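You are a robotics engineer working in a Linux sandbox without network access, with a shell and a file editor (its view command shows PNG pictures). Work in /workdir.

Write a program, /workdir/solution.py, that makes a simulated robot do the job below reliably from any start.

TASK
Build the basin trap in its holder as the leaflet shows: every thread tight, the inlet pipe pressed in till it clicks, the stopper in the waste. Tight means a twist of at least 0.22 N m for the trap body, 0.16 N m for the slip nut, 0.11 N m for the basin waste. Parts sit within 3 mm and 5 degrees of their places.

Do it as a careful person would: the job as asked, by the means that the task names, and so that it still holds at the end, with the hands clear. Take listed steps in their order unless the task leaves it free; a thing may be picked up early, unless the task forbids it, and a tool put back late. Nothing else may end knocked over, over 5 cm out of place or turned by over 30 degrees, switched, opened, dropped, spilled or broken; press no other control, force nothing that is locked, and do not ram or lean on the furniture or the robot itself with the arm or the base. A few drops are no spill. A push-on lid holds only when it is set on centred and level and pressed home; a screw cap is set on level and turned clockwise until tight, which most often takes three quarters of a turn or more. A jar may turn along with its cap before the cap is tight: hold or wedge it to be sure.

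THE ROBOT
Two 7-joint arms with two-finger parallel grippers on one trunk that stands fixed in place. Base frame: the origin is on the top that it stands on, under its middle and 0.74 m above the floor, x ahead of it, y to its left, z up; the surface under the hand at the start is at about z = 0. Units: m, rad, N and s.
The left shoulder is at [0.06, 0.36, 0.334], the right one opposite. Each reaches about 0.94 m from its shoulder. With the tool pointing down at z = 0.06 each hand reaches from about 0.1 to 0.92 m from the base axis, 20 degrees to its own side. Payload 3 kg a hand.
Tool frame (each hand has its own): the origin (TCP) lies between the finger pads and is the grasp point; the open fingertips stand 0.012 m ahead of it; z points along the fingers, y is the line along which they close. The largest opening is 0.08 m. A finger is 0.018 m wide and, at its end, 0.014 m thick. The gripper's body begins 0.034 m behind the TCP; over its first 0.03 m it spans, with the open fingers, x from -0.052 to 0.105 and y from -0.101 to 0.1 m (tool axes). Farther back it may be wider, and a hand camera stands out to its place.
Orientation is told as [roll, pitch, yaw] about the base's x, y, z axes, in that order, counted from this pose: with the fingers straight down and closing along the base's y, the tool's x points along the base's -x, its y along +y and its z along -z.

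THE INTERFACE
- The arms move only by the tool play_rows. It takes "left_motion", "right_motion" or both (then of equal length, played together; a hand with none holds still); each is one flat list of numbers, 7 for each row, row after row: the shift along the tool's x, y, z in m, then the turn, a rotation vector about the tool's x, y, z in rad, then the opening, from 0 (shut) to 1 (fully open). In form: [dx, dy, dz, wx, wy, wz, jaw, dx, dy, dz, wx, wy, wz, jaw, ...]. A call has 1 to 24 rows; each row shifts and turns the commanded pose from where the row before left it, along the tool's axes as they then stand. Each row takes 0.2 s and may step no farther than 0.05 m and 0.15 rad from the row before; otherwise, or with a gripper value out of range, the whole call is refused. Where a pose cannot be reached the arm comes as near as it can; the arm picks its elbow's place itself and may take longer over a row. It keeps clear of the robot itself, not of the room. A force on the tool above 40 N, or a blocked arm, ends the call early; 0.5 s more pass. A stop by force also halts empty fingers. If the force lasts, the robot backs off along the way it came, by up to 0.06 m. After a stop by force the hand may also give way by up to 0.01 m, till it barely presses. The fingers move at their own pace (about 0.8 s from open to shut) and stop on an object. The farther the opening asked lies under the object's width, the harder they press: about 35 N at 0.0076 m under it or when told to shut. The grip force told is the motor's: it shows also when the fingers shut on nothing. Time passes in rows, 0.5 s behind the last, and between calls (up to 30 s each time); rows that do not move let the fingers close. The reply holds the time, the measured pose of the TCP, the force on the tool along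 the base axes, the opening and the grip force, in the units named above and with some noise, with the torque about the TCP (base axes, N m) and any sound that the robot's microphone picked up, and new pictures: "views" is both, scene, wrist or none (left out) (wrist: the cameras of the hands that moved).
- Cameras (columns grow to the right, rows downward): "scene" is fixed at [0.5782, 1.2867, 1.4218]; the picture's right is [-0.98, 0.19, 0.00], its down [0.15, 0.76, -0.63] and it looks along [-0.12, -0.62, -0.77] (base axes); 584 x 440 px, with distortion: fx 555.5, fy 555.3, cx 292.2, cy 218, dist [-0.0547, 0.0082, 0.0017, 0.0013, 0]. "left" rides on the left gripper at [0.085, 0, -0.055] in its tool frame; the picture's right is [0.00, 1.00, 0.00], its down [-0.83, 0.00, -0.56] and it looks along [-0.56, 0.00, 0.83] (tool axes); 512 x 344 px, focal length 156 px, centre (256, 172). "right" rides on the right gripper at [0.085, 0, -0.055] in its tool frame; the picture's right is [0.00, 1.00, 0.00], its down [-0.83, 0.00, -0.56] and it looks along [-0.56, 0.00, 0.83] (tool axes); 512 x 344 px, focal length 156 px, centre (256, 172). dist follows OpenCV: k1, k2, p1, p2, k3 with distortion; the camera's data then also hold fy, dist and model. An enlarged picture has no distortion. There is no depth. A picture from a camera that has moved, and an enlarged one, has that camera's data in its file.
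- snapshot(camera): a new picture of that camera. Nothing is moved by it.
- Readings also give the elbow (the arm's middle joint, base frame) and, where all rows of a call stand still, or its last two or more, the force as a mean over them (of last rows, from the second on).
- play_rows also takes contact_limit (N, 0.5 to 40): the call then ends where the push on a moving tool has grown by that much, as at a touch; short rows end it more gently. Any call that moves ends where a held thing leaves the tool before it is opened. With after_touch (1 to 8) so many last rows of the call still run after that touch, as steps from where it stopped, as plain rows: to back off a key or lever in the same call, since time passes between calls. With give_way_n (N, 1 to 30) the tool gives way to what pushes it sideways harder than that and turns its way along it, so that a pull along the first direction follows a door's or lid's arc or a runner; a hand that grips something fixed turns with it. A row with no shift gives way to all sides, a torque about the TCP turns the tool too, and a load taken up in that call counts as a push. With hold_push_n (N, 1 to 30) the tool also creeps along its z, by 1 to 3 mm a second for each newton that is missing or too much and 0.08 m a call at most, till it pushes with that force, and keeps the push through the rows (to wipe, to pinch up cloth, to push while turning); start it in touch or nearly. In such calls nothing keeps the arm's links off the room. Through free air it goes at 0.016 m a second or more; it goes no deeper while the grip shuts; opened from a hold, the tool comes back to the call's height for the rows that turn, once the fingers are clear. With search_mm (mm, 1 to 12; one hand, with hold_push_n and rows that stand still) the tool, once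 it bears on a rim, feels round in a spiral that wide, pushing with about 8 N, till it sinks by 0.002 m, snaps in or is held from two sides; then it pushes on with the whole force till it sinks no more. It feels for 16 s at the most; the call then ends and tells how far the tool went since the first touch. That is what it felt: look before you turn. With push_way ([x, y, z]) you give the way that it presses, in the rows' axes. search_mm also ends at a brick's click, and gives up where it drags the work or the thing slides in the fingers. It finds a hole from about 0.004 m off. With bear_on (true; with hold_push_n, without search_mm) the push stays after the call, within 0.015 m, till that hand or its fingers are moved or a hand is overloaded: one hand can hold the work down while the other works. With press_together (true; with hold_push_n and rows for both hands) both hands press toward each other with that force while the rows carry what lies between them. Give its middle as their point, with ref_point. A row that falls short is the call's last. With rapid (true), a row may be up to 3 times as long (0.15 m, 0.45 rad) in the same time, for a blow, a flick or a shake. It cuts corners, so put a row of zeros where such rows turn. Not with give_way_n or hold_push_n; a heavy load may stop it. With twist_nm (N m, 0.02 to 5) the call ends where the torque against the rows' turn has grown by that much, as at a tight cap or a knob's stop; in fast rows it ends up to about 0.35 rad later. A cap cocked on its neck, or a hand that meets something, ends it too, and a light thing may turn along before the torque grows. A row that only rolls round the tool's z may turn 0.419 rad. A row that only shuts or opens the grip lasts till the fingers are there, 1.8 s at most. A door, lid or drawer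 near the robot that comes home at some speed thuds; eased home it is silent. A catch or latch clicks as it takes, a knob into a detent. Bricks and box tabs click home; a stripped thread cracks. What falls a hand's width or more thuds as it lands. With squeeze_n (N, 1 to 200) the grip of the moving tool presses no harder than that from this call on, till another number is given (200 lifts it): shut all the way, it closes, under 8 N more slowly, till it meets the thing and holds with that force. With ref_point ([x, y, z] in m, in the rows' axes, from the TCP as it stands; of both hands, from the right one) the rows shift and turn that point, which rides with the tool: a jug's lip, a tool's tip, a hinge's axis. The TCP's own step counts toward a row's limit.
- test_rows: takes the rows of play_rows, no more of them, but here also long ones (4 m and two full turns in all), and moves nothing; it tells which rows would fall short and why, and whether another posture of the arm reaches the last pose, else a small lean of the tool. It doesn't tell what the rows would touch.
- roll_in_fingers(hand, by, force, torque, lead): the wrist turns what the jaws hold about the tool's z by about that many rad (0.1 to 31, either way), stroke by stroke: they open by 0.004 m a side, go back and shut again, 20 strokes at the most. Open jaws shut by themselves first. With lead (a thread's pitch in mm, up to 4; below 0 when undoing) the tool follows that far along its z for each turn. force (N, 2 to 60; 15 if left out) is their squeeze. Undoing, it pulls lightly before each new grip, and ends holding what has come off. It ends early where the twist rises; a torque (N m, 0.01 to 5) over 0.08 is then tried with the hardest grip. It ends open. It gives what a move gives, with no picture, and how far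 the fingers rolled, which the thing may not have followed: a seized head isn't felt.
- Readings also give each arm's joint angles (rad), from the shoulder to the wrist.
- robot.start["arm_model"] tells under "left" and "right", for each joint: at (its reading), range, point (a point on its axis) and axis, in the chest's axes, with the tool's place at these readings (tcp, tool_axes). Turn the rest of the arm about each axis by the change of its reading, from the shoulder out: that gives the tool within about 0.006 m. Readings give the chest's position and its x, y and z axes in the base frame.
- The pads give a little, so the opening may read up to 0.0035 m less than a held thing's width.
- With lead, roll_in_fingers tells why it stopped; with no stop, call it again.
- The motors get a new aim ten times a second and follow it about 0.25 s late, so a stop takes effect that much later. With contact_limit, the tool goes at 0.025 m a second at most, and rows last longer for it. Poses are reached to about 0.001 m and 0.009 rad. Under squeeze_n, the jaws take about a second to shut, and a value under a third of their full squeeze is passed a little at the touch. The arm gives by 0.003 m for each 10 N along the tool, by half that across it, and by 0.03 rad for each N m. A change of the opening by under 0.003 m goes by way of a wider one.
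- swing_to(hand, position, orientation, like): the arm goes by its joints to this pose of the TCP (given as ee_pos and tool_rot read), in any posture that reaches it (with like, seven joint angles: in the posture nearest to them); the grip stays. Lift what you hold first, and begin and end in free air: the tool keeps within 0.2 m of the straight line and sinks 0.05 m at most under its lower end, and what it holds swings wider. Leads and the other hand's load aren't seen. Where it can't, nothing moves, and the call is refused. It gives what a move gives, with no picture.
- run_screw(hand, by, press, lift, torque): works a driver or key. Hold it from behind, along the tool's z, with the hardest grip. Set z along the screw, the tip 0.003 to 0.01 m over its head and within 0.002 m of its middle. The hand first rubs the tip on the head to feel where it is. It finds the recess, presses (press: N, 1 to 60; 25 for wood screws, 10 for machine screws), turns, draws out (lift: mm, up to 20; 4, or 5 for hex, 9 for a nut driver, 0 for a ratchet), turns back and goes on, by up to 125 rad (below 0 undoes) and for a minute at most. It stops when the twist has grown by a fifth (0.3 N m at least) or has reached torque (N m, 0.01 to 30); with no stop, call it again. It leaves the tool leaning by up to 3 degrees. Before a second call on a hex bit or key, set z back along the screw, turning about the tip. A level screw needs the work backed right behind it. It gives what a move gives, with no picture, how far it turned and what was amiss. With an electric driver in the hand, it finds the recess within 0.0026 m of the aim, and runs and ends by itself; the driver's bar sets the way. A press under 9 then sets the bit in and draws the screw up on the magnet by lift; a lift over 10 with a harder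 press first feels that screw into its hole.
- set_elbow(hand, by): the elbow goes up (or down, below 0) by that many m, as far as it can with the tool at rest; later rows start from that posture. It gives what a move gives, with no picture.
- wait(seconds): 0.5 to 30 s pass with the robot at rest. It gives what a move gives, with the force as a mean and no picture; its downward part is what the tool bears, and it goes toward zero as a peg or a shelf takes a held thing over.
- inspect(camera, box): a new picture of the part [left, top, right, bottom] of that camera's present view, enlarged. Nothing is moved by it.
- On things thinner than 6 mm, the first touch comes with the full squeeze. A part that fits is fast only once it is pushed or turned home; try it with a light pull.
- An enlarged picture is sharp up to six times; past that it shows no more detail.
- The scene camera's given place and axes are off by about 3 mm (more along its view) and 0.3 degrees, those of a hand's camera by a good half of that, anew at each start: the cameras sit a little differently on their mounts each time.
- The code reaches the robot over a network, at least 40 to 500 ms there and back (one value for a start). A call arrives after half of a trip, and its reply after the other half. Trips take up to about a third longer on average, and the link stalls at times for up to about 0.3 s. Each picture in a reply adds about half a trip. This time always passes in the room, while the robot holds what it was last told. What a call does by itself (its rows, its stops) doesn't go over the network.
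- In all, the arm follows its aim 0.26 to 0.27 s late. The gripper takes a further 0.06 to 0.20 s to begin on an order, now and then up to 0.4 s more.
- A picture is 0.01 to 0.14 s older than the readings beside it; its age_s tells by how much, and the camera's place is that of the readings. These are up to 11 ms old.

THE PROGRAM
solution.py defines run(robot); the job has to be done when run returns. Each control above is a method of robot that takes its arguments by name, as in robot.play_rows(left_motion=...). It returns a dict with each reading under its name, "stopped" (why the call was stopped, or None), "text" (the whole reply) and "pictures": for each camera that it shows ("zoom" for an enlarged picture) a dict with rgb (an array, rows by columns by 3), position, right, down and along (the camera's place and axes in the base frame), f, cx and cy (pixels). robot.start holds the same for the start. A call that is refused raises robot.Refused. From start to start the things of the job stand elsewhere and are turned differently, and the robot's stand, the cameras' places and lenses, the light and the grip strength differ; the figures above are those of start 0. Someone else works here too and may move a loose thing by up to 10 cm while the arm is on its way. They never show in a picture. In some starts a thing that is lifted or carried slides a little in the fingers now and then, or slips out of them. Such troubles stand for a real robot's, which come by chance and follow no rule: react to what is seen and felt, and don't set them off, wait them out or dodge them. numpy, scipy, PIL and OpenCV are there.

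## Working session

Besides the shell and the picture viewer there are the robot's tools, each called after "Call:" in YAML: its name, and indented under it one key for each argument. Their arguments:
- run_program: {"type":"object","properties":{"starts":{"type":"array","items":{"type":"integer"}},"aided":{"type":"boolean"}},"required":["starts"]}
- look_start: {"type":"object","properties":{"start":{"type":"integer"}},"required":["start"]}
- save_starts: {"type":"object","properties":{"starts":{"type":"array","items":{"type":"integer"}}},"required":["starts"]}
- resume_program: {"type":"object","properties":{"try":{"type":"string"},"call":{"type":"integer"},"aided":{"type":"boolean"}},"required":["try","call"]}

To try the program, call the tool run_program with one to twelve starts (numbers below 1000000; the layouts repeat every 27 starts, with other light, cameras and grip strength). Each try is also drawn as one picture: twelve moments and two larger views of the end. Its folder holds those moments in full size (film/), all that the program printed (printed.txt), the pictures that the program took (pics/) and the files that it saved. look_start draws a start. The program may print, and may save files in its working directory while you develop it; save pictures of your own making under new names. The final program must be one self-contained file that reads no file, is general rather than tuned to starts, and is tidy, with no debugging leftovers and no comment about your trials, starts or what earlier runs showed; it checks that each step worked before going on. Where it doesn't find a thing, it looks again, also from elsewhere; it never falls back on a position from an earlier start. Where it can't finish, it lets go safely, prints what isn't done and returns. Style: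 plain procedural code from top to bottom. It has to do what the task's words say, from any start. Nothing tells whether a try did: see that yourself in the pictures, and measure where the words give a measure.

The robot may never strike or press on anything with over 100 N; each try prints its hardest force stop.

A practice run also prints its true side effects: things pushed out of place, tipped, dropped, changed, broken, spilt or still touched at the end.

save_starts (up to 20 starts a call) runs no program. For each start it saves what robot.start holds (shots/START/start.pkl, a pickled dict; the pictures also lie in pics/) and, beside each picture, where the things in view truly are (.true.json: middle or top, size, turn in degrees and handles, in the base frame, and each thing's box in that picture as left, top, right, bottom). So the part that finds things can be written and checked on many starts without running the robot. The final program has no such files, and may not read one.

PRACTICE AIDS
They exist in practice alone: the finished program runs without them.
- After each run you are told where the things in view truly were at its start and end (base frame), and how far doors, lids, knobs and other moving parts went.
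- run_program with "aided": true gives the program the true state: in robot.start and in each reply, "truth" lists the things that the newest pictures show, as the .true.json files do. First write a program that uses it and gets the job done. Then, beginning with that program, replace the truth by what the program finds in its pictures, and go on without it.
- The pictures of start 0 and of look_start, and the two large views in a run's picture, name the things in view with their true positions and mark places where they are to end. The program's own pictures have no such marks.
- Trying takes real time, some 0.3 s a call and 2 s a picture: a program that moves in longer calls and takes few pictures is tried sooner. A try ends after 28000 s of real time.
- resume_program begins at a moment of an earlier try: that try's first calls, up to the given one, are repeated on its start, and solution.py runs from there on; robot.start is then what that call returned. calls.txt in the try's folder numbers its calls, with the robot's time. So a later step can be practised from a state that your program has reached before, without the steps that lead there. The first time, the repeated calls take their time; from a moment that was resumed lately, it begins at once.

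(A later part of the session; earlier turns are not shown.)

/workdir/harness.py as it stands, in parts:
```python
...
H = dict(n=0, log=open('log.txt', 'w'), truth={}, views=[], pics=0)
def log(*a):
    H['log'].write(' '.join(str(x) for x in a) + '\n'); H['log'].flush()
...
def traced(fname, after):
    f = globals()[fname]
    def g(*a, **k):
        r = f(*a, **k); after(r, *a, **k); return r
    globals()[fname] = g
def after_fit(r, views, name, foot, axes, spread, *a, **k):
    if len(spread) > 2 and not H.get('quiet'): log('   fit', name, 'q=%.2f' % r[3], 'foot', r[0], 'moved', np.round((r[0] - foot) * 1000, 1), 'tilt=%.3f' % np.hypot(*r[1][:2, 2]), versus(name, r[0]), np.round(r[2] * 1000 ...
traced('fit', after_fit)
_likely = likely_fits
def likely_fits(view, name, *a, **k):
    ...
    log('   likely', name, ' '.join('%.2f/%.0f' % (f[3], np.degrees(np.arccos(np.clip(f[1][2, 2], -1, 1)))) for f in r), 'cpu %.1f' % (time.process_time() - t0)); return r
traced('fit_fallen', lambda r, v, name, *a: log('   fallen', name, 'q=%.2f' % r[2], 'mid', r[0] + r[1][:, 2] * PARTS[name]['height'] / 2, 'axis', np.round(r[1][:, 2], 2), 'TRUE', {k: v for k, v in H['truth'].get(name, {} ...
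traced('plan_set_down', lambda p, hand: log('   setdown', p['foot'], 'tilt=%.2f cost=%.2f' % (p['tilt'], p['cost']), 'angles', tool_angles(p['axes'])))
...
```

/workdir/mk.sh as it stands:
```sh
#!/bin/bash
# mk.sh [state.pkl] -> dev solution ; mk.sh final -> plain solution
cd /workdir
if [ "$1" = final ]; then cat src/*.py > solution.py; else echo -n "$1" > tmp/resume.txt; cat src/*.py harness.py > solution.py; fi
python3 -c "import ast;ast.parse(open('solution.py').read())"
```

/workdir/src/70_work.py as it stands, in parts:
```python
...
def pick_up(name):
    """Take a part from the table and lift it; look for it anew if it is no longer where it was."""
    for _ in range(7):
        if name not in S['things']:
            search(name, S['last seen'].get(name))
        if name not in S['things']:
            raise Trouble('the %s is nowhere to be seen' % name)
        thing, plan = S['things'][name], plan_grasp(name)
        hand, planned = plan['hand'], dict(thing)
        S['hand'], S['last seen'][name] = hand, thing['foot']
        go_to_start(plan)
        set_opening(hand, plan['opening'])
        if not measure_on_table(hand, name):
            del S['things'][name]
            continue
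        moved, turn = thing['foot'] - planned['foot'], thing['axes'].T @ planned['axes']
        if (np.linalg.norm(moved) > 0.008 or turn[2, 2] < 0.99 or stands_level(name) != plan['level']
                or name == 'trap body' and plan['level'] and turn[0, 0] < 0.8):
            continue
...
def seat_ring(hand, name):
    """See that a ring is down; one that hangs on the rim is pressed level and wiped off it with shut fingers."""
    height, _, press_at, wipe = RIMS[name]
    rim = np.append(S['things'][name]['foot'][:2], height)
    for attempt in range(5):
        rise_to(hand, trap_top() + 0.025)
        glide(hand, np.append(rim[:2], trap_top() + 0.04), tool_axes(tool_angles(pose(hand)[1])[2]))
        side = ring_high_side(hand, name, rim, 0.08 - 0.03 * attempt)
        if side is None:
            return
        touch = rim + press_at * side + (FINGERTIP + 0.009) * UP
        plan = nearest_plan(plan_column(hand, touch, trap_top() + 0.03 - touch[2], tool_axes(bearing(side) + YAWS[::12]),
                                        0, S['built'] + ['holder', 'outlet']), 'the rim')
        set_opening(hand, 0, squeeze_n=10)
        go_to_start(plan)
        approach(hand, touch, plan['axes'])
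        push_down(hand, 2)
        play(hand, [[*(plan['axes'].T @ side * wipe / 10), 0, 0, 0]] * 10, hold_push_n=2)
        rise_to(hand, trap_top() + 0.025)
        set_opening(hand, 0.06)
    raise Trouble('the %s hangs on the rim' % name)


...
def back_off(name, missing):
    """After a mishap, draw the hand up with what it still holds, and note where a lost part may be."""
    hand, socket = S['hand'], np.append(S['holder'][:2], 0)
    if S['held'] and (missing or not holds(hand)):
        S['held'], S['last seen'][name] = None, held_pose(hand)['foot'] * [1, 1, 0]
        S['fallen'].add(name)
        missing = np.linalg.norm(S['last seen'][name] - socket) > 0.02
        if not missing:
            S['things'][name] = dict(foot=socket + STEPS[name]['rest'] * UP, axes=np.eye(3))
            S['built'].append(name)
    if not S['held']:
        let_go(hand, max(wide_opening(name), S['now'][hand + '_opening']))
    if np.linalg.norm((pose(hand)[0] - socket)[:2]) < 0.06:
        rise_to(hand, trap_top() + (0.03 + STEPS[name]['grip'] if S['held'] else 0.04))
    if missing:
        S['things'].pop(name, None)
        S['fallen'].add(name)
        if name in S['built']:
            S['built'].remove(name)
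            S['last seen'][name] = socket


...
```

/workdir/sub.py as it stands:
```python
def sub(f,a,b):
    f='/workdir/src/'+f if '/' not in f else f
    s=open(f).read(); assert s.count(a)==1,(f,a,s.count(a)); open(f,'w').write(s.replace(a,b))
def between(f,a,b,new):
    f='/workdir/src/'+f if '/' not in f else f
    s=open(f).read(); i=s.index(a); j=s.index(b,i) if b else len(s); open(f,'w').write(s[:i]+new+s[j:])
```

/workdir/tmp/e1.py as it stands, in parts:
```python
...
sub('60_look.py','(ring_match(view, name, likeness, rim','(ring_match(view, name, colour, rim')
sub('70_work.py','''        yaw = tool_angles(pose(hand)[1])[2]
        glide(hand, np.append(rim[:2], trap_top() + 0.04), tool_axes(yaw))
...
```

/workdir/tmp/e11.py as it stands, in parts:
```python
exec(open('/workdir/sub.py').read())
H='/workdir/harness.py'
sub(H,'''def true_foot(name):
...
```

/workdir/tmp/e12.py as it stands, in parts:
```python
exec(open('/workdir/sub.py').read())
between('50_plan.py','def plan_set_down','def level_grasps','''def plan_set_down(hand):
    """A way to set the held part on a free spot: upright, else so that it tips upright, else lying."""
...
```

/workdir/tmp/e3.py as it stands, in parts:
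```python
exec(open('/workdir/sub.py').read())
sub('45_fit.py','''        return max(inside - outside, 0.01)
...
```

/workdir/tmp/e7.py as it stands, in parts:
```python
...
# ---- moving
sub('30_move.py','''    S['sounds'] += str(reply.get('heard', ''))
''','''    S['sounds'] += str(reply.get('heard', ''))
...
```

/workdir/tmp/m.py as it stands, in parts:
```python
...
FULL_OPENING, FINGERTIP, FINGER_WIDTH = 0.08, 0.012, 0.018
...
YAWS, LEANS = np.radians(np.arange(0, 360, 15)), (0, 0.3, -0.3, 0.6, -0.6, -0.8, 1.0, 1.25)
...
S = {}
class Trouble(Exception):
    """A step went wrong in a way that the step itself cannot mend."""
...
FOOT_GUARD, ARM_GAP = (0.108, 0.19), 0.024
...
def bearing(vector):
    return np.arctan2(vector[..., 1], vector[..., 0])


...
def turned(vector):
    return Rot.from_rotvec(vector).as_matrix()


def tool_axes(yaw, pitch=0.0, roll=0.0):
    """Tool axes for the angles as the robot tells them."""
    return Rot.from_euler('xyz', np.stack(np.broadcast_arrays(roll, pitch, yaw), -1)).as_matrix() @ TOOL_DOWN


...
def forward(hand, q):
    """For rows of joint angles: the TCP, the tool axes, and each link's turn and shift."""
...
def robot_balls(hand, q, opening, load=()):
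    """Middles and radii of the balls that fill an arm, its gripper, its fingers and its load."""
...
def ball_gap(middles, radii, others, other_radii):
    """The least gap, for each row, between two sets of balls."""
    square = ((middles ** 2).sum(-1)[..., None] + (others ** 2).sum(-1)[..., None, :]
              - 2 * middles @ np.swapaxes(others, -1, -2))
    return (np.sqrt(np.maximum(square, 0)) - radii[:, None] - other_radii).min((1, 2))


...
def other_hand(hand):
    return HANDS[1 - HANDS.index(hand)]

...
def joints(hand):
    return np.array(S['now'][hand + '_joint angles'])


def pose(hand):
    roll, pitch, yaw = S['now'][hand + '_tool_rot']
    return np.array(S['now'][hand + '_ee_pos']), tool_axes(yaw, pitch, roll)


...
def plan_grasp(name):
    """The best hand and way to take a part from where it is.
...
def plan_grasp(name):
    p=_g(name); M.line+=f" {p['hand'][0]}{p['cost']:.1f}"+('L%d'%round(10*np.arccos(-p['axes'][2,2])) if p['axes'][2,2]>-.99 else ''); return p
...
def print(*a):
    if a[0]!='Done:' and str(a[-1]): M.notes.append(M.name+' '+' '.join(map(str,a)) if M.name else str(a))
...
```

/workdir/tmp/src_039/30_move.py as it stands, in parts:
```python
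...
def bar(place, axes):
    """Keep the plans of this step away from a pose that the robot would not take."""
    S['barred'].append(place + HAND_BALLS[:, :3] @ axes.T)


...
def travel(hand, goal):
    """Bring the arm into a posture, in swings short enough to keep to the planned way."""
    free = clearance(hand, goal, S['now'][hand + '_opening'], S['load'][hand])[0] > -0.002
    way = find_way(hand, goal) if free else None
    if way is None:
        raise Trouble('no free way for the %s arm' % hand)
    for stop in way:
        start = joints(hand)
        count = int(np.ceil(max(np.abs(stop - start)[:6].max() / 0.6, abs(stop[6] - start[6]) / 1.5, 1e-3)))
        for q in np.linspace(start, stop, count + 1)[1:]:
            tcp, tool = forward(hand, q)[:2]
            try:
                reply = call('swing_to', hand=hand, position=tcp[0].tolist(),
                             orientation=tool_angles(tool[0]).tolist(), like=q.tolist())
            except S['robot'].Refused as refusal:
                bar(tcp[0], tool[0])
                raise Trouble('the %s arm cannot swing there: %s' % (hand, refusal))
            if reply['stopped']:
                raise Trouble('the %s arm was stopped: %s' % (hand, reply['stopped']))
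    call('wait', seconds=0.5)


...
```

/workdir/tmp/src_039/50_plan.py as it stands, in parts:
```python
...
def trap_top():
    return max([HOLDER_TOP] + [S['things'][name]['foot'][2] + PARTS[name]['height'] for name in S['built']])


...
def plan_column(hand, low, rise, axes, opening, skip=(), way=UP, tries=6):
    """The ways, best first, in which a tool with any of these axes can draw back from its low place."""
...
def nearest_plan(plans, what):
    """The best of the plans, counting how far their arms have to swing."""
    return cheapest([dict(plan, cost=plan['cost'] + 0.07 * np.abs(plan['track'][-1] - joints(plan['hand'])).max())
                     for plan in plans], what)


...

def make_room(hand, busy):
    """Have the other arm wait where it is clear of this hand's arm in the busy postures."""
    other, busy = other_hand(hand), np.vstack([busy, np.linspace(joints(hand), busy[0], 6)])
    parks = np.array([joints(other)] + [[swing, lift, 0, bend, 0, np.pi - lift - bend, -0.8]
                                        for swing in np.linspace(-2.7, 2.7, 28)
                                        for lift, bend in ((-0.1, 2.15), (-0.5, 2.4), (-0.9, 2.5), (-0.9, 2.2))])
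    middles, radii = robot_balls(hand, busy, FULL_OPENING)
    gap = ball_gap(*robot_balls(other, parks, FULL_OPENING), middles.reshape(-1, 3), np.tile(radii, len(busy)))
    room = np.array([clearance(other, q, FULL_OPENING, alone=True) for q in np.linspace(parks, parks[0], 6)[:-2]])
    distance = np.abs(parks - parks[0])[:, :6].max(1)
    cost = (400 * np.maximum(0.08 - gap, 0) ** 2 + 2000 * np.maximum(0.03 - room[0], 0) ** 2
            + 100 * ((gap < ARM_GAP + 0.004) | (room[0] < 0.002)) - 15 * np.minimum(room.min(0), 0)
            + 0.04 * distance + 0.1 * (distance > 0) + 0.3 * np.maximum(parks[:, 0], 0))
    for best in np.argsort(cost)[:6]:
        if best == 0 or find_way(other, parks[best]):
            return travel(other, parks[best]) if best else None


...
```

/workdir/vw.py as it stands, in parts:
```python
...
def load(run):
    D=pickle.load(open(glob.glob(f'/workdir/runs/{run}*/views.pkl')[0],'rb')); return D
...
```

```bash
cd /workdir; cat > tmp/e4.py <<'EOF'
exec(open('/workdir/sub.py').read())
sub('70_work.py','''        thing, plan = S['things'][name], plan_grasp(name)
        hand, planned = plan['hand'], dict(thing)
        S['hand'], S['last seen'][name] = hand, thing['foot']
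''','''        thing, S['last seen'][name] = S['things'][name], S['things'][name]['foot']
        plan, planned = plan_grasp(name), dict(thing)
        S['hand'] = hand = plan['hand']
''')
sub('70_work.py','''    if missing:
        S['things'].pop(name, None)''','''    if missing or not S['held'] and name not in S['built']:
        S['things'].pop(name, None)''')
between('/workdir/harness.py','_likely = likely_fits',"traced('fit_fallen'",'''def quieted(fname):
    f = globals()[fname]
    def g(*a, **k):
        was = H.get('quiet'); H['quiet'] = True; r = f(*a, **k); H['quiet'] = was; return r
    globals()[fname] = g
quieted('fit_fallen'); quieted('fit_or_seek')
traced('fit_or_seek', lambda r, v, name, guesses, reach, spread, *a: after_fit(r, [v], name, *guesses[0], spread))
_shift = shift
def shift(hand, offset, turn=(0, 0, 0), *a, **k):
    p, ax = pose(hand); r = _shift(hand, offset, turn, *a, **k); p2, ax2 = pose(hand)
    e, w = np.linalg.norm(p2 - p - offset), Rot.from_matrix(ax2 @ (turned(np.array(turn, float)) @ ax).T).magnitude()
    if not r['stopped'] and (e > 0.004 or w > 0.04): log('   SHORT %.4f %.3f' % (e, w), np.round(joints(hand), 2), ' | '.join(l for l in r['text'].split('\\n') if not l.startswith(('left_', 'right_', 'chest', 'time')))[:300])
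    return r
''')
EOF
python3 tmp/e4.py; awk 'length>120{print FILENAME": "FNR}' src/*.py; cat src/*.py mock.py > tmp/m.py; (OMP_NUM_THREADS=1 python3 tmp/m.py 1 | tail -5) & (OMP_NUM_THREADS=1 python3 tmp/m.py 2 | tail -5); wait; cat mock.py | head -120
```

```text
src/70_work.py: 181
1 t=544 cpu=41  l1.1 r2.3 r3.1 r1.4 r1.0 r2.6 r0.7 r0.7 r0.7 l1.4 [l240 2.2] r1.0 []
2 t=344 cpu=79  r2.1 l1.1 l3.2 l1.1 l0.9 l3.3 r1.1 r8.1L6/t0c2/t0c2/t0c2/t0c2/t0c2/t0c2/t0c2/t0c2/t0c2/t0c2/t0c2/t0c2/t0c2 ['inlet pipe Trying again: no free way for the right arm', 'inlet pipe Stopped: the inlet pipe could not be built in. Not done: inlet pipe, waste washer, basin waste, waste stopper.', 'inlet pipe Letting go where the hand is: no free way for the right arm']
import os,sys,pickle,json,time,traceback
np.set_printoptions(suppress=True,precision=3,linewidth=200)
def truth_of(n):
    d={}
    for c in ('scene','left','right'):
        for o in json.load(open(f'/workdir/shots/{n}/pics/000_{c}.true.json'))['things']: d[o['name']]=o
    return d
HOLD=json.load(open('/workdir/tmp/holders_all.json'))
class Mock:
    class Refused(Exception): pass
    def __init__(s,n):
        s.start=pickle.load(open(f'/workdir/shots/{n}/start.pkl','rb')); s.r={k:v for k,v in s.start.items() if k not in('pictures','arm_model')}; s.t=0; s.rolled=0; s.name=None; s.notes=[]
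    def setq(s,h,q):
        p,R=forward(h,q)[:2]; s.r[h+'_joint angles']=list(q); s.r[h+'_ee_pos']=list(p[0]); s.r[h+'_tool_rot']=list(tool_angles(R[0]))
    def reply(s,**k): return {**s.r,'stopped':None,'time':s.t,'heard':'snap','text':'',**k}
    def wait(s,seconds): s.t+=seconds; return s.reply()
    def set_elbow(s,**k): return s.reply()
    def swing_to(s,hand,position,orientation,like):
        s.t+=0.8+np.abs(np.array(like)-s.r[hand+'_joint angles'])[:6].max()*2.7; s.setq(hand,np.array(like)); return s.reply()
    def roll_in_fingers(s,hand,by,**k):
        s.t+=by*3.5; s.rolled+=by; s.r[hand+'_opening']=0.07
        return s.reply(**{'fingers rolled':by},stopped='torque asked' if s.rolled>12 and s.name!='basin waste' else None)
    def play_rows(s,left_motion=None,right_motion=None,**k):
        for h,m in (('left',left_motion),('right',right_motion)):
            if m is None: continue
            m=np.reshape(m,(-1,7)); assert len(m)<=24; q=np.array(s.r[h+'_joint angles']); p,R=(a[0] for a in forward(h,q)[:2]); s.t+=0.6+0.2*len(m)
            if 'hold_push_n' in k and S['held'] and S['held'] not in SEALS and np.linalg.norm(p[:2]-S['holder'][:2])<.03: p=p+UP*(STEPS[s.name]['rest']-held_pose(h)['foot'][2])
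            for r in m:
                assert np.linalg.norm(r[:3])<=.05 and np.linalg.norm(r[3:6])<=.15,r
                p=p+R@r[:3]; R=R@turned(r[3:6]); q,ok=inverse(h,p,R,q,margin=0.01); q=q[0]
                if not ok[0]: s.notes.append(f'{s.name}: short {h}')
                g=clearance(h,q,s.r[h+'_opening'],(),S['built']+[s.name,'holder','board']+['outlet']*(s.name=='trap body'))[0] if S['table'] is not None else 1
                if g<(-0.002 if s.name!='basin waste' else -0.025): s.notes.append(f'{s.name}: gap {h} {g:.3f}')
            s.setq(h,q); s.r[h+'_opening']=m[-1,6]*.08 if m[-1,6] else (.0315 if abs(R[2,2])<.2 else STEPS[s.name]['width'])
        return s.reply(stopped='torque grew' if 'twist_nm' in k else None)
def survey():
    call('play_rows', **{hand + '_motion': [0, 0, (pose(hand)[0][2] - 0.44) / 6, 0, 0, 0, 1] * 6 for hand in HANDS})
    for hand,(place,yaw) in SURVEY_POSES.items(): glide(hand,np.array(place),tool_axes(yaw),stride=.045)
    T=truth_of(N); S['holder']=np.array(HOLD[str(N)]); b=T.get('seal board') or dict(centre=(np.array(T['cup seal']['centre'])*.48+np.array(T['waste washer']['centre'])*.52),yaw=np.degrees(bearing(np.array(T['waste washer']['centre'])-T['cup seal']['centre']))); S['board']=np.array([*b['centre'][:2],np.radians(b['yaw'])]); L=T['trap leaflet']
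    c=np.array([*L['centre'][:2],0]); ex=heading(np.radians(L['yaw'])); ey=np.cross(UP,ex); nn=unit(-ey*0.265+UP*0.125)
    S['solids']['leaflet']=np.array([[*ex,ex@c+.21],[*-ex,-ex@c+.21],[*ey,ey@c+.1],[*UP,.265],[*nn,nn@(c-ey*.0965)]])
    sides=heading(S['holder'][2]-np.pi/2+np.arange(4)*np.pi/2); S['table']=np.column_stack([sides,sides[:,:2]@S['holder'][:2]+[.49,.65,.41,.6]]); S['solids']['wall']=-S['table'][:1]
    S['things']={k:dict(foot=np.array([*t['centre'][:2],t['foot_top_z'][0]])-(k=='trap body')*0.0135*heading(np.radians(t['yaw'])),axes=turned(UP*np.radians(t['yaw']))) for k,t in T.items() if k in PARTS}
    for k in STEPS:
        if k not in S['things']: S['things'][k]=dict(foot=np.array([.3,.6-.1*len(S['things'])%3*.1,0]),axes=np.eye(3)); M.notes.append('no truth '+k)
def close_up(*a): return None
def fit(views,name,foot,axes,*a): return foot,axes,np.zeros(6),.8
def fit_or_seek(view,name,guesses,*a): return *guesses[0],np.zeros(6),.8
def fit_fallen(view,name,middle,reach,known): return known[0]
def seek(views,name,foot,*a): return foot,.8
def seen_lines(*a): return np.zeros((99,3)),None
def best_turn(*a): return .8
def ring_high_side(*a): return None
def measure_on_trap(hand,name): t=S['things'][name]; t['foot']=np.append(t['foot'][:2],STEPS[name]['seat']); t['axes']=turned(UP*bearing(S['table'][3])); return 0
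_b=build_in; _g=plan_grasp; _s=plan_steadying
def build_in(name): M.name=name; M.rolled=0; _b(name)
def plan_grasp(name):
    p=_g(name); M.line+=f" {p['hand'][0]}{p['cost']:.1f}"+('L%d'%round(10*np.arccos(-p['axes'][2,2])) if p['axes'][2,2]>-.99 else ''); return p
def plan_steadying():
    p=_s(); M.line+=f" [{p['side']['hand'][0]}{p['side']['index']*15} {p['cost']:.1f}]"; return p
FALL=os.environ.get('F'); _po=put_on; _sd=plan_set_down
def plan_set_down(hand):
    p=_sd(hand); M.line+=f"/t{np.degrees(p['tilt']):.0f}c{p['cost']:.0f}"; return p
def put_on(hand,name):
    if FALL and name not in M.dropped:
        M.dropped.add(name); R=np.random.default_rng(N*20+len(M.dropped)); here=held_pose(hand)['foot']; del S['things'][name]; S['held']=None; S['load'][hand]=(); let_go(hand,.08)
        t=(PARTS[name]['lying'] or [0])[R.integers(max(len(PARTS[name]['lying']),1))] if R.random()<.8 or name in SEALS else np.pi
        if name in('trap body','dip pipe') and t<3: t=min(PARTS[name]['lying'])
        for _ in range(200):
            mid=here*[1,1,0]+R.normal(size=3)*[.05,.05,0]
            if min(np.hypot(mid[0]-x,mid[1]-y)-r for _,(x,y,r,_) in obstacles())>max(PARTS[name]['radius'],PARTS[name]['height']/2): break
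        ax=turned(R.uniform(0,7)*UP)@turned([0,t,0]); f=mid-ax[:,2]*PARTS[name]['height']/2; f[2]=foot_height(name,ax); S['things'][name]=dict(foot=f,axes=ax); S['fallen'].add(name)
        M.line+=f" <{name.split()[-1]}{np.degrees(t):.0f}>"; raise Trouble('')
    _po(hand,name)
_t=travel
def travel(hand,goal):
    try: _t(hand,goal)
    except Trouble as e:
        if DEBUG:
            st=joints(hand); _p('FAIL',hand,'start',st,'goal',goal,'tcp',forward(hand,st)[0],forward(hand,goal)[0]); way=np.linspace(st,goal,15); _p(clearance(hand,way,.08,S['load'][hand]),clearance(hand,way,.08,S['load'][hand],alone=True),forward(hand,way)[0][:,2]); _p('other',joints(other_hand(hand)),pose(other_hand(hand))[0]); sys.exit()
        raise
import os; DEBUG=os.environ.get('D')
_p=print
def print(*a):
    if a[0]!='Done:' and str(a[-1]): M.notes.append(M.name+' '+' '.join(map(str,a)) if M.name else str(a))
for N in map(int,sys.argv[1:]):
    M=Mock(N); M.dropped=set(); M.line=''; t0=time.time()
    try: run(M)
    except Exception: traceback.print_exc()
    _p(N,f't={M.t:.0f} cpu={time.time()-t0:.0f}',M.line,list(dict.fromkeys(M.notes))[:5],flush=True)
```

```bash
cd /workdir; sed -i 's/^def fit_fallen(view,name,middle,reach,known): return known\[0\]/def fit_fallen(view,name,middle,reach,known): return (*known[0],.8)/' mock.py; cat src/*.py mock.py > tmp/m.py; D=1 OMP_NUM_THREADS=1 python3 tmp/m.py 2 | tail; python3 - <<'EOF'
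import json
d={}
for c in ('scene','left','right'):
    for o in json.load(open(f'/workdir/shots/2/pics/000_{c}.true.json'))['things']: d[o['name']]=o
for k,o in d.items(): print(k,o.get('centre'))
EOF
```

```text
FAIL right start [ 0.851  0.456  0.663  2.298  1.094  0.227 -1.992] goal [ 1.33   0.581  0.005  1.794  0.012  1.366 -3.122] tcp [[0.092 0.196 0.106]] [[0.18  0.15  0.113]]
[ 0.064  0.027 -0.014 -0.069 -0.115 -0.14  -0.143 -0.144 -0.143 -0.114 -0.098 -0.068 -0.032 -0.038 -0.047] [ 0.064  0.027 -0.014 -0.069 -0.115 -0.14  -0.143 -0.144 -0.143 -0.114 -0.098 -0.068 -0.032  0.008  0.034] [0.106 0.106 0.107 0.107 0.106 0.105 0.103 0.101 0.099 0.098 0.097 0.098 0.101 0.106 0.113]
other [-1.5   -0.1    0.     2.15   0.     1.092 -0.8  ] [0.097 0.876 0.346]
trap cup [0.419, 0.173, 0.026]
hair catcher [0.482, 0.262, 0.026]
cup seal [0.441, 0.442, 0.02]
dip pipe [0.188, -0.152, 0.055]
neck seal [0.386, 0.39, 0.021]
waste washer [0.335, 0.342, 0.02]
waste stopper [0.383, 0.018, 0.014]
trap body [0.69, 0.285, 0.037]
slip nut [0.201, 0.17, 0.012]
inlet pipe [0.081, 0.208, 0.024]
basin waste [0.238, 0.019, 0.019]
trap leaflet [0.583, -0.05, 0.133]
seal board [0.39, 0.394, 0.009]
```

```bash
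cd /workdir; cat > tmp/e5.py <<'EOF'
exec(open('/workdir/sub.py').read())
between('50_plan.py','def make_room(','    room = np.array(','''def make_room(hand, busy):
    """Have the other arm wait where it is clear of this hand's arm in the busy postures, and best on its way there."""
    other = other_hand(hand)
    parks = np.array([joints(other)] + [[swing, lift, 0, bend, 0, np.pi - lift - bend, -0.8]
                                        for swing in np.linspace(-2.7, 2.7, 28)
                                        for lift, bend in ((-0.1, 2.15), (-0.5, 2.4), (-0.9, 2.5), (-0.9, 2.2))])
    gap, gap_on_way = (
        ball_gap(*robot_balls(other, parks, FULL_OPENING), middles.reshape(-1, 3), np.tile(radii, len(middles)))
        for middles, radii in (robot_balls(hand, q, FULL_OPENING)
                               for q in (np.vstack([joints(hand), busy]), np.linspace(joints(hand), busy[0], 6))))
''')
sub('50_plan.py','''    cost = (400 * np.maximum(0.08 - gap, 0) ** 2 + 2000''','''    cost = (200 * (np.maximum(0.08 - np.array([gap, gap_on_way]), 0) ** 2).sum(0) + 2000''')
sub('50_plan.py',''' + 2000 * np.maximum(0.03 - room[0], 0) ** 2
            + 100 * ((gap < ARM_GAP + 0.004) | (room[0] < 0.002)) - 15 * np.minimum(room.min(0), 0)
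''','''
            + 2000 * np.maximum(0.03 - room[0], 0) ** 2 - 15 * np.minimum(room.min(0), 0)
            + 100 * ((gap < ARM_GAP + 0.004) | (room[0] < 0.002))
''')
sub('30_move.py','''    if way is None:
        raise Trouble('no free''','''    if way is None:
        bar(*(one[0] for one in forward(hand, goal)[:2]))
        raise Trouble('no free''')
sub('70_work.py','''        plan = nearest_plan(plan_column(hand, touch, trap_top() + 0.03 - touch[2], tool_axes(bearing(side) + YAWS[::12]),
                                        0, S['built'] + ['holder', 'outlet']), 'the rim')
''','''        axes, skip = tool_axes(bearing(side) + np.array([0, np.pi])), S['built'] + ['holder', 'outlet']
        plan = nearest_plan(plan_column(hand, touch, trap_top() + 0.03 - touch[2], axes, 0, skip), 'the rim')
''')
EOF
python3 tmp/e5.py; cat src/*.py mock.py > tmp/m.py; (OMP_NUM_THREADS=1 timeout 570 python3 tmp/m.py 2 3 4 5 6 7 8 > tmp/m1.txt 2>&1) & (OMP_NUM_THREADS=1 timeout 570 python3 tmp/m.py 9 10 11 12 13 14 15 > tmp/m2.txt 2>&1); wait; cut -c1-400 tmp/m1.txt tmp/m2.txt
```

```text
2 t=561 cpu=53  r2.1 l1.1 l3.2 l1.1 l0.9 l3.3 r1.1 r8.1L6/t0c2 r0.7 r1.4 r0.7 [l210 1.8] r0.7 []
3 t=529 cpu=44  l1.8 l0.7 r3.6 r0.9 r0.7 r2.5 r1.9 r0.8 r0.7 r0.7 [l255 2.3] l0.9 []
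4 t=575 cpu=46  r0.8 l0.9 r4.0 l1.2 l0.7 r3.0 l2.4 l0.7 r0.9 l0.9 [l225 2.0] l0.9 []
5 t=541 cpu=49  l1.0 l0.9 l3.6 l1.1 l0.9 r3.4 r0.9 r0.7 r1.0 l1.0 [l195 1.7] r1.2 []
6 t=597 cpu=83  r0.8 l10.7L12/t0c1 l7.4L3/t0c1 l1.7 l5.7 l1.4 l1.0 r3.4 r0.7 r0.7 r0.9 r8.0L6/t0c1 r1.0 [l240 2.0] r3.9 []
7 t=604 cpu=80  l1.1 l0.9 l5.1 l1.2 r0.9 r3.6 r0.9 r8.4L6/t0c1 r1.0 r1.1 r9.0L6/t0c1 r0.7 [l210 1.8] r8.1L3/t0c1 r0.7 []
8 t=592 cpu=60  r3.1 l2.1 l4.4 l1.2 r1.5 l5.3 r2.1 r0.9 r1.3 r0.7 [l195 1.7] r1.7 []
9 t=539 cpu=44  r0.7 l1.7 r3.7 l1.2 l0.7 r2.8 r1.1 r0.7 r2.6 l0.9 [l225 2.0] r2.3 []
10 t=600 cpu=49  l1.0 r1.3 l3.4 l2.2 r0.9 l3.0 l1.5 r3.7 l1.4 r1.9 [l195 1.7] l0.9 []
11 t=570 cpu=43  l1.1 r0.9 r4.0 l4.6 l1.0 r2.9 r0.7 r0.8 r0.8 l1.0 [l225 1.9] r1.4 []
12 t=581 cpu=63  l1.0 r1.0 l3.9 r0.9 l4.8 l3.6 r0.9 l1.3 r1.1 r0.9 [l180 1.8] r3.4 []
13 t=588 cpu=62  l1.4 r2.0 l3.5 r0.9 r0.7 l3.0 l0.9 l2.7 l0.9 r0.9 [l195 1.7] r2.1 ['no truth inlet pipe']
14 t=581 cpu=49  r0.7 l1.1 r4.1 r1.2 l1.1 r3.1 r0.8 r0.8 r0.8 r2.2 [l195 1.8] l2.7 ['no truth waste stopper']
15 t=568 cpu=60  r0.7 l0.9 l11.1L10 l1.1 l0.7 r2.9 r0.8 r9.7L6/t0c1 r0.7 r0.8 l1.0 [l225 2.0] r1.4 []
```

```bash
cd /workdir; ./mk.sh final
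```

```text
(no output)
```

Call:
run_program:
  starts: [3,4]

```text
start 3: the program ran to its end; ended at 913 s after 419 calls; force stops 0; side effects: none; picture: runs/040_start3/film.png
truly, at the start (base frame, m): trap cup middle [0.375, 0.379, 0.026], turned 75.0 degrees; hair catcher middle [0.28, -0.08, 0.026], turned -2.0 degrees; cup seal middle [0.229, 0.319, 0.02], turned -99.0 degrees; dip pipe middle [0.419, -0.225, 0.055], turned 41.0 degrees; neck seal middle [0.217, 0.245, 0.021], turned -99.0 degrees; waste washer middle [0.206, 0.175, 0.02], turned -99.0 degrees; waste stopper middle [0.192, -0.103, 0.014], turned -123.0 degrees; trap body middle [0.364, 0.264, 0.037], turned 117.0 degrees; slip nut middle [0.371, 0.144, 0.012], turned 45.0 degrees; inlet pipe middle [0.162, 0.082, 0.024], turned -11.0 degrees; basin waste middle [0.362, -0.109, 0.019], turned -15.0 degrees; trap leaflet middle [0.622, 0.081, 0.133], turned -83.0 degrees
truly, at the end (base frame, m): trap cup middle [0.34, 0.05, 0.036], turned 30.0 degrees; hair catcher middle [0.34, 0.05, 0.049], turned 16.0 degrees; cup seal middle [0.34, 0.05, 0.052], turned -95.0 degrees; dip pipe middle [0.341, 0.05, 0.095], turned 89.0 degrees; neck seal middle [0.341, 0.05, 0.134], turned -121.0 degrees; waste washer middle [0.341, 0.05, 0.171], turned -115.0 degrees; waste stopper middle [0.342, 0.05, 0.215], turned -91.0 degrees; trap body middle [0.341, 0.037, 0.091], turned -88.0 degrees; slip nut middle [0.34, 0.05, 0.13], turned 89.0 degrees; inlet pipe middle [0.341, 0.05, 0.158], turned -21.0 degrees; basin waste middle [0.341, 0.05, 0.191], turned -177.0 degrees; trap leaflet middle [0.622, 0.081, 0.133], turned -83.0 degrees; seal board middle [0.217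, 0.249, 0.009], turned -99.0 degrees
Done: trap cup
Done: hair catcher
Done: cup seal
Done: trap body
Done: dip pipe
Done: neck seal
Done: slip nut
Done: inlet pipe
Done: waste washer
Done: basin waste
Done: waste stopper

start 4: the program ran to its end; ended at 1006 s after 446 calls; force stops 0; side effects: none; picture: runs/040_start4/film.png
truly, at the start (base frame, m): trap cup middle [0.421, 0.164, 0.026], turned 29.0 degrees; hair catcher middle [0.435, 0.345, 0.026], turned 145.0 degrees; cup seal middle [0.308, 0.361, 0.02], turned -91.0 degrees; dip pipe middle [0.476, -0.215, 0.055], turned 15.0 degrees; neck seal middle [0.307, 0.286, 0.021], turned -91.0 degrees; waste washer middle [0.306, 0.216, 0.02], turned -91.0 degrees; waste stopper middle [0.191, -0.164, 0.014], turned 73.0 degrees; trap body middle [0.449, 0.491, 0.037], turned 88.0 degrees; slip nut middle [0.289, -0.073, 0.012], turned -95.0 degrees; inlet pipe middle [0.327, -0.167, 0.024], turned -111.0 degrees; basin waste middle [0.184, -0.037, 0.019], turned -168.0 degrees; seal board middle [0.307, 0.291, 0.009], turned -91.0 degrees; trap leaflet middle [0.648, 0.13, 0.133], turned -110.0 degrees
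truly, at the end (base frame, m): trap cup middle [0.339, 0.05, 0.036], turned 30.0 degrees; hair catcher middle [0.339, 0.05, 0.049], turned 128.0 degrees; cup seal middle [0.34, 0.05, 0.052], turned -164.0 degrees; dip pipe middle [0.339, 0.049, 0.095], turned -91.0 degrees; neck seal middle [0.339, 0.049, 0.134], turned 119.0 degrees; waste washer middle [0.34, 0.048, 0.171], turned 110.0 degrees; waste stopper middle [0.339, 0.049, 0.215], turned 75.0 degrees; trap body middle [0.339, 0.037, 0.091], turned -92.0 degrees; slip nut middle [0.339, 0.05, 0.13], turned 114.0 degrees; inlet pipe middle [0.339, 0.049, 0.158], turned 104.0 degrees; basin waste middle [0.339, 0.049, 0.191], turned -76.0 degrees; trap leaflet middle [0.648, 0.13, 0.133], turned -110.0 degrees; seal board middle [0.307, 0.291, 0.009], turned -91.0 degrees
Done: trap cup
Done: hair catcher
Done: cup seal
Done: trap body
Done: dip pipe
Done: neck seal
Done: slip nut
Done: inlet pipe
Done: waste washer
Done: basin waste
Trying again: the waste stopper does not go in
Done: waste stopper
```

View /workdir/runs/040_start4/film.png

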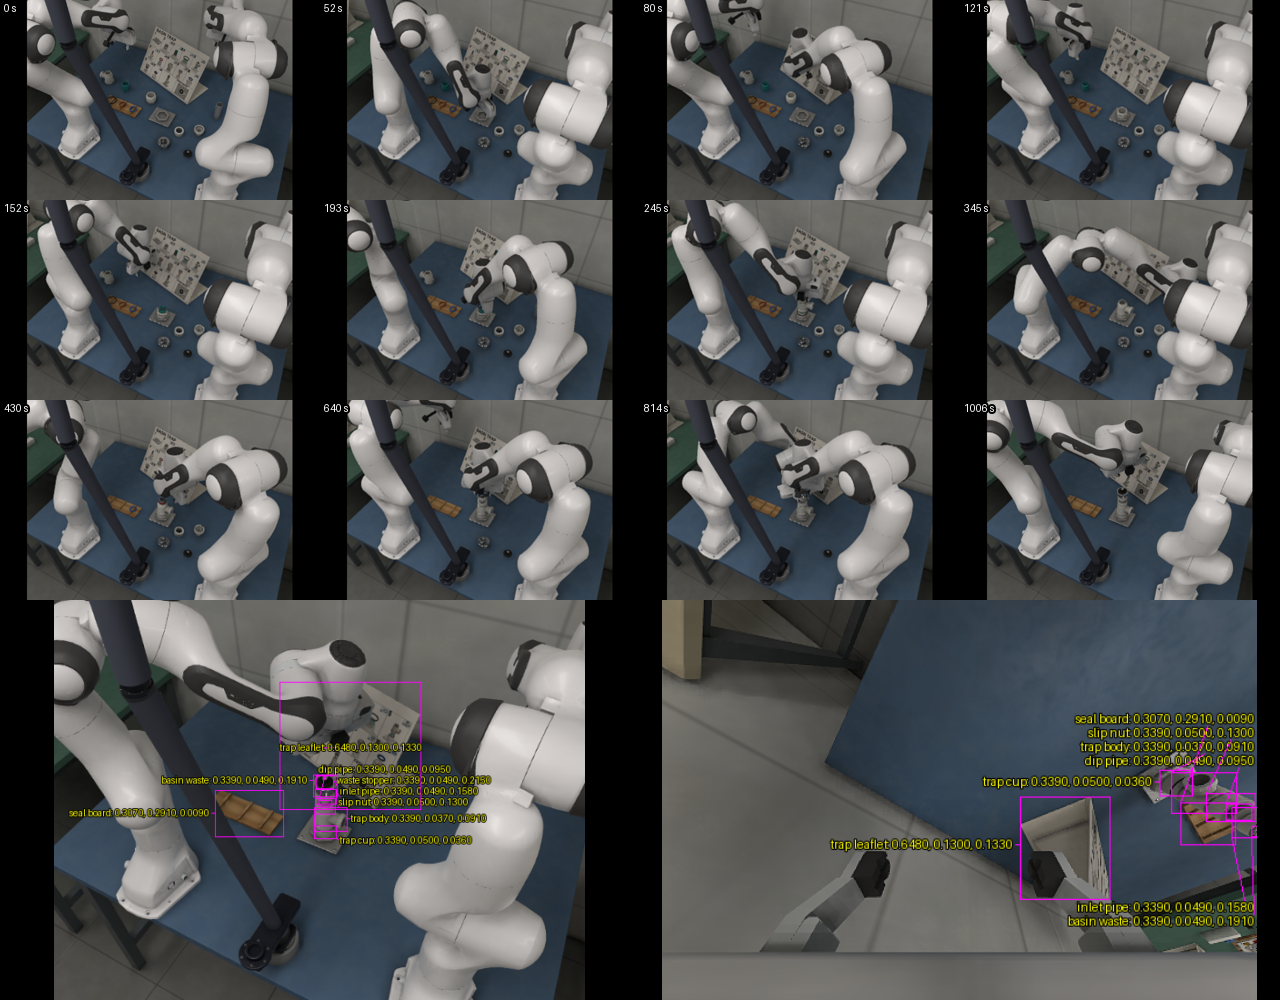

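```bash
cd /workdir; cp solution.py tmp/final_040.py; ls runs/040_start4 | head; tail -70 runs/040_start4/calls.txt | cut -c1-200
```

```text
calls.txt
film
film.png
pics
printed.txt
solution.py
377 835.7 s play_rows
378 837.6 s play_rows
379 839.8 s play_rows
380 841.4 s play_rows
381 846.4 s play_rows
382 847.6 s play_rows
383 849.8 s play_rows
384 851.4 s play_rows
385 857.1 s play_rows
386 859.1 s play_rows
387 861.3 s play_rows
388 862.9 s play_rows
389 867.8 s play_rows
390 869.0 s play_rows
391 871.4 s play_rows
392 872.8 s play_rows
393 876.3 s play_rows
394 877.5 s play_rows
395 878.7 s play_rows
396 879.7 s play_rows
397 881.3 s play_rows
398 882.5 s play_rows
399 882.5 s inspect
400 887.0 s swing_to
401 888.7 s swing_to
402 889.8 s wait
403 891.7 s swing_to
404 893.5 s swing_to
405 895.0 s swing_to
406 896.5 s swing_to
407 897.6 s wait
408 899.2 s play_rows
409 899.3 s inspect
410 901.3 s play_rows
411 902.4 s play_rows
412 903.3 s play_rows
413 905.1 s play_rows
414 906.3 s play_rows
415 908.7 s swing_to
416 910.0 s swing_to
417 911.0 s wait
418 911.1 s inspect
419 916.9 s play_rows
420 917.0 s inspect
421 923.2 s play_rows
422 924.3 s play_rows
423 925.2 s play_rows
424 926.3 s play_rows
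425 928.2 s play_rows
426 929.2 s play_rows
427 931.0 s play_rows
428 947.8 s play_rows
429 949.6 s play_rows
430 966.6 s play_rows
431 968.4 s play_rows
432 969.3 s play_rows
433 970.8 s swing_to
434 971.9 s wait
435 972.0 s inspect
436 977.9 s play_rows
437 978.8 s play_rows
438 979.7 s play_rows
439 981.5 s play_rows
440 983.3 s play_rows
441 1000.1 s play_rows
442 1001.9 s play_rows
443 1003.5 s play_rows
444 1004.5 s play_rows
445 1004.6 s inspect
446 1006.4 s play_rows
```

```bash
cd /workdir; ls runs/040_start4/pics | tail -12; cat mont.py; f=$(ls runs/040_start4/pics/*.png | tail -6); python3 - $f <<'EOF'
import sys,cv2,numpy as np
ims=[cv2.imread(f) for f in sys.argv[1:]]
cv2.imwrite('/workdir/tmp/a.png',np.vstack([np.hstack(ims[:3]),np.hstack(ims[3:])]))
EOF
cat $(ls runs/040_start4/pics/*.json | tail -3 | head -1) | head -c 900
```

```text
444_zoom.json
444_zoom.png
454_zoom.json
454_zoom.png
464_zoom.json
464_zoom.png
466_zoom.json
466_zoom.png
482_zoom.json
482_zoom.png
492_zoom.json
492_zoom.png
import sys
from PIL import Image, ImageDraw
def mont(files, out, cols=3, scale=1.0, label=True):
    ims=[Image.open(f).convert('RGB') for f in files]
    w=int(max(i.width for i in ims)*scale); h=int(max(i.height for i in ims)*scale)
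    rows=(len(ims)+cols-1)//cols
    M=Image.new('RGB',(w*cols,h*rows))
    for k,(i,f) in enumerate(zip(ims,files)):
        i=i.resize((int(i.width*scale),int(i.height*scale)),Image.LANCZOS)
        if label: ImageDraw.Draw(i).text((3,3),f[-32:],fill=(255,255,0))
        M.paste(i,((k%cols)*w,(k//cols)*h))
    M.save(out)
if __name__=='__main__':
    mont(sys.argv[4:],sys.argv[1],int(sys.argv[2]),float(sys.argv[3]))
{"position": [0.3738, 0.1081, 0.3308], "right": [0.8679, -0.4968, 0.0024], "down": [-0.4624, -0.8059, 0.3697], "along": [-0.1817, -0.3218, -0.9292], "f": 475.5, "cx": 251.4, "cy": 42.6, "age_s": 0.095}
```

View /workdir/tmp/a.png

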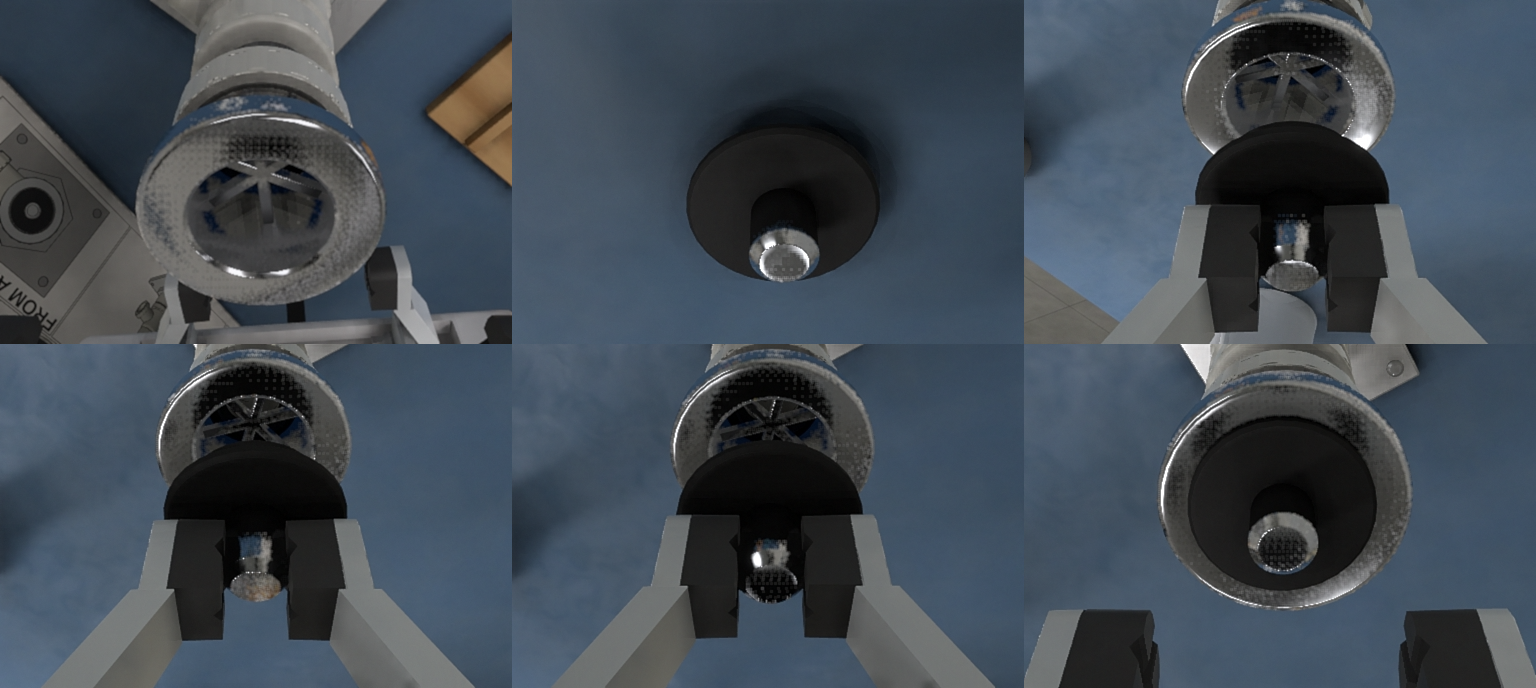

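```bash
cd /workdir; for r in runs/03[4-7]*; do [ -f $r/log.txt ] && { echo $r; sed -n '/== put_on.*stopper/,$p' $r/log.txt | grep -E 'fit|hold_push' | cut -c1-170 | head -7; }; done
```

```text
runs/034_start0
   fit waste stopper q=0.46 foot [0.3468 0.1487 0.232 ] moved [0.4 0.6 0.2] tilt=0.012 err_mm=[ 0.8 -0.3  0. ] 
   fit waste stopper q=0.42 foot [0.3472 0.1566 0.2315] moved [-0.  -0.2 -0.4] tilt=0.348 err_mm=[ 1.2  7.6 -0.5] 
   fit waste stopper q=0.30 foot [0.3469 0.1545 0.2314] moved [-0.3 -1.2  0.1] tilt=0.250 err_mm=[ 0.9  5.5 -0.6] 
   fit waste stopper q=0.53 foot [0.3468 0.1487 0.233 ] moved [-0.4 -0.8  0.3] tilt=0.098 err_mm=[ 0.8 -0.3  1. ] 
   fit basin waste q=0.63 foot [0.3471 0.15   0.1729] moved [ 0.3 -0.1 -0.1] tilt=0.013 err_mm=[ 0.1  0.  -0.1] 
   fit waste stopper q=0.62 foot [0.3475 0.1497 0.2355] moved [-0.1 -0.4  0.1] tilt=0.006 err_mm=[0.5 0.7 4.5] 
   fit basin waste q=0.70 foot [0.347  0.1498 0.1729] moved [-0.1 -0.2 -0.1] tilt=0.014 err_mm=[ 0.  -0.2 -0.1] 
runs/034_start12
   fit waste stopper q=0.44 foot [0.2761 0.0785 0.2318] moved [-0.1  0.5 -0.2] tilt=0.007 err_mm=[ 1.1 -0.5 -0.2] 
   fit waste stopper q=0.36 foot [0.267  0.0844 0.2293] moved [-0.1  0.7  0. ] tilt=0.355 err_mm=[-8.   5.4 -2.7] 
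   fit waste stopper q=0.35 foot [0.2722 0.0809 0.2329] moved [ 1.  -1.   0.3] tilt=0.253 err_mm=[-2.8  1.9  0.9] 
   fit waste stopper q=0.44 foot [0.2732 0.0812 0.2302] moved [ 0.4 -0.3 -0.3] tilt=0.056 err_mm=[-1.8  2.2 -1.8] 
   fit basin waste q=0.55 foot [0.2756 0.0776 0.173 ] moved [ 0.3  0.4 -0. ] tilt=0.012 err_mm=[-0.4 -0.4 -0. ] 
400 t=819.5 play_rows r {'hold_push_n': 4} x6 d=[0. 0. 0.] w=0.00 jaw=0.000 -> [0.2774 0.0767 0.2296] op=0.0129 F=[0.3, 0.7, 3.6]   
   fit waste stopper q=0.76 foot [0.2755 0.0778 0.2014] moved [ 0.7 -0.4  0.9] tilt=0.023 err_mm=[ 0.5 -0.2 -0.6] 
runs/034_start17
runs/034_start6
runs/035_start6
runs/036_start6
runs/037_start15
   fit waste stopper q=0.50 foot [0.3392 0.0493 0.2319] moved [-0.6 -0.3 -0.1] tilt=0.006 err_mm=[ 0.2 -0.7 -0.1] 
   fit waste stopper q=0.40 foot [0.3348 0.0542 0.2322] moved [-0.1  0.4 -0.3] tilt=0.336 err_mm=[-4.2  4.2  0.2] 
   fit waste stopper q=0.57 foot [0.3423 0.0473 0.2304] moved [ 0.   1.  -0.2] tilt=0.193 err_mm=[ 3.3 -2.7 -1.6] 
   fit waste stopper q=0.43 foot [0.3373 0.0504 0.2329] moved [ 0.3 -1.3  0.2] tilt=0.251 err_mm=[-1.7  0.4  0.9] 
   fit basin waste q=0.67 foot [0.3402 0.0499 0.1729] moved [-0.  -0.1 -0.1] tilt=0.004 err_mm=[-0.8 -0.1 -0.1] 
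   fit waste stopper q=0.48 foot [0.3399 0.0502 0.235 ] moved [ 0.1  0.2 -0.4] tilt=0.002 err_mm=[ 0.9 -0.8  2. ] 
   fit waste stopper q=0.37 foot [0.334  0.055  0.2344] moved [ 0.3  0.6 -0.8] tilt=0.356 err_mm=[-5.   4.   1.4] 
runs/037_start17
   fit waste stopper q=0.67 foot [0.2757 0.0798 0.2323] moved [-0.   0.8  0.1] tilt=0.007 err_mm=[-0.3  0.8  0.3] 
   fit basin waste q=0.57 foot [0.2759 0.0781 0.1729] moved [ 0.5 -0.5 -0.1] tilt=0.007 err_mm=[ 0.9  1.1 -0.1] 
724 t=1502.4 play_rows r {'hold_push_n': 4} x6 d=[0. 0. 0.] w=0.00 jaw=0.000 -> [0.2759 0.0777 0.2297] op=0.0129 F=[-0.3, -1.2, 3.1]   
   fit waste stopper q=0.77 foot [0.2748 0.0784 0.2026] moved [ 0.4 -0.  -0.9] tilt=0.001 err_mm=[-1.2  1.4  0.6] 
runs/037_start6
   fit waste stopper q=0.78 foot [0.3404 0.151  0.2317] moved [ 0.1  0.6 -0.4] tilt=0.007 err_mm=[-0.6  0.  -0.3] 
   fit basin waste q=0.66 foot [0.3411 0.1507 0.1729] moved [-0.2 -0.2 -0.1] tilt=0.010 err_mm=[ 1.1 -0.3 -0.1] 
448 t=933.9 play_rows r {'hold_push_n': 4} x6 d=[0. 0. 0.] w=0.00 jaw=0.000 -> [0.3406 0.1505 0.2289] op=0.0127 F=[-0.5, 0.3, 4.3]   
   fit waste stopper q=0.71 foot [0.3403 0.1506 0.202 ] moved [ 0.7 -0.2 -1. ] tilt=0.003 err_mm=[0.3 0.6 0. ] 
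runs/037_start7
   fit waste stopper q=0.59 foot [0.3455 0.1498 0.2317] moved [-1.   0.8 -0.3] tilt=0.015 err_mm=[ 0.5  0.8 -0.3] 
   fit basin waste q=0.56 foot [0.3454 0.1481 0.173 ] moved [-0.3 -0.2 -0. ] tilt=0.007 err_mm=[-0.6  0.1 -0. ] 
485 t=1000.9 play_rows r {'hold_push_n': 4} x6 d=[0. 0. 0.] w=0.00 jaw=0.000 -> [0.346  0.1482 0.2293] op=0.0129 F=[-0.4, -0.9, 3.8]   
   fit waste stopper q=0.71 foot [0.3459 0.1485 0.202 ] moved [-0.2 -0.  -0.5] tilt=0.001 err_mm=[0.9 0.5 0. ] 
```

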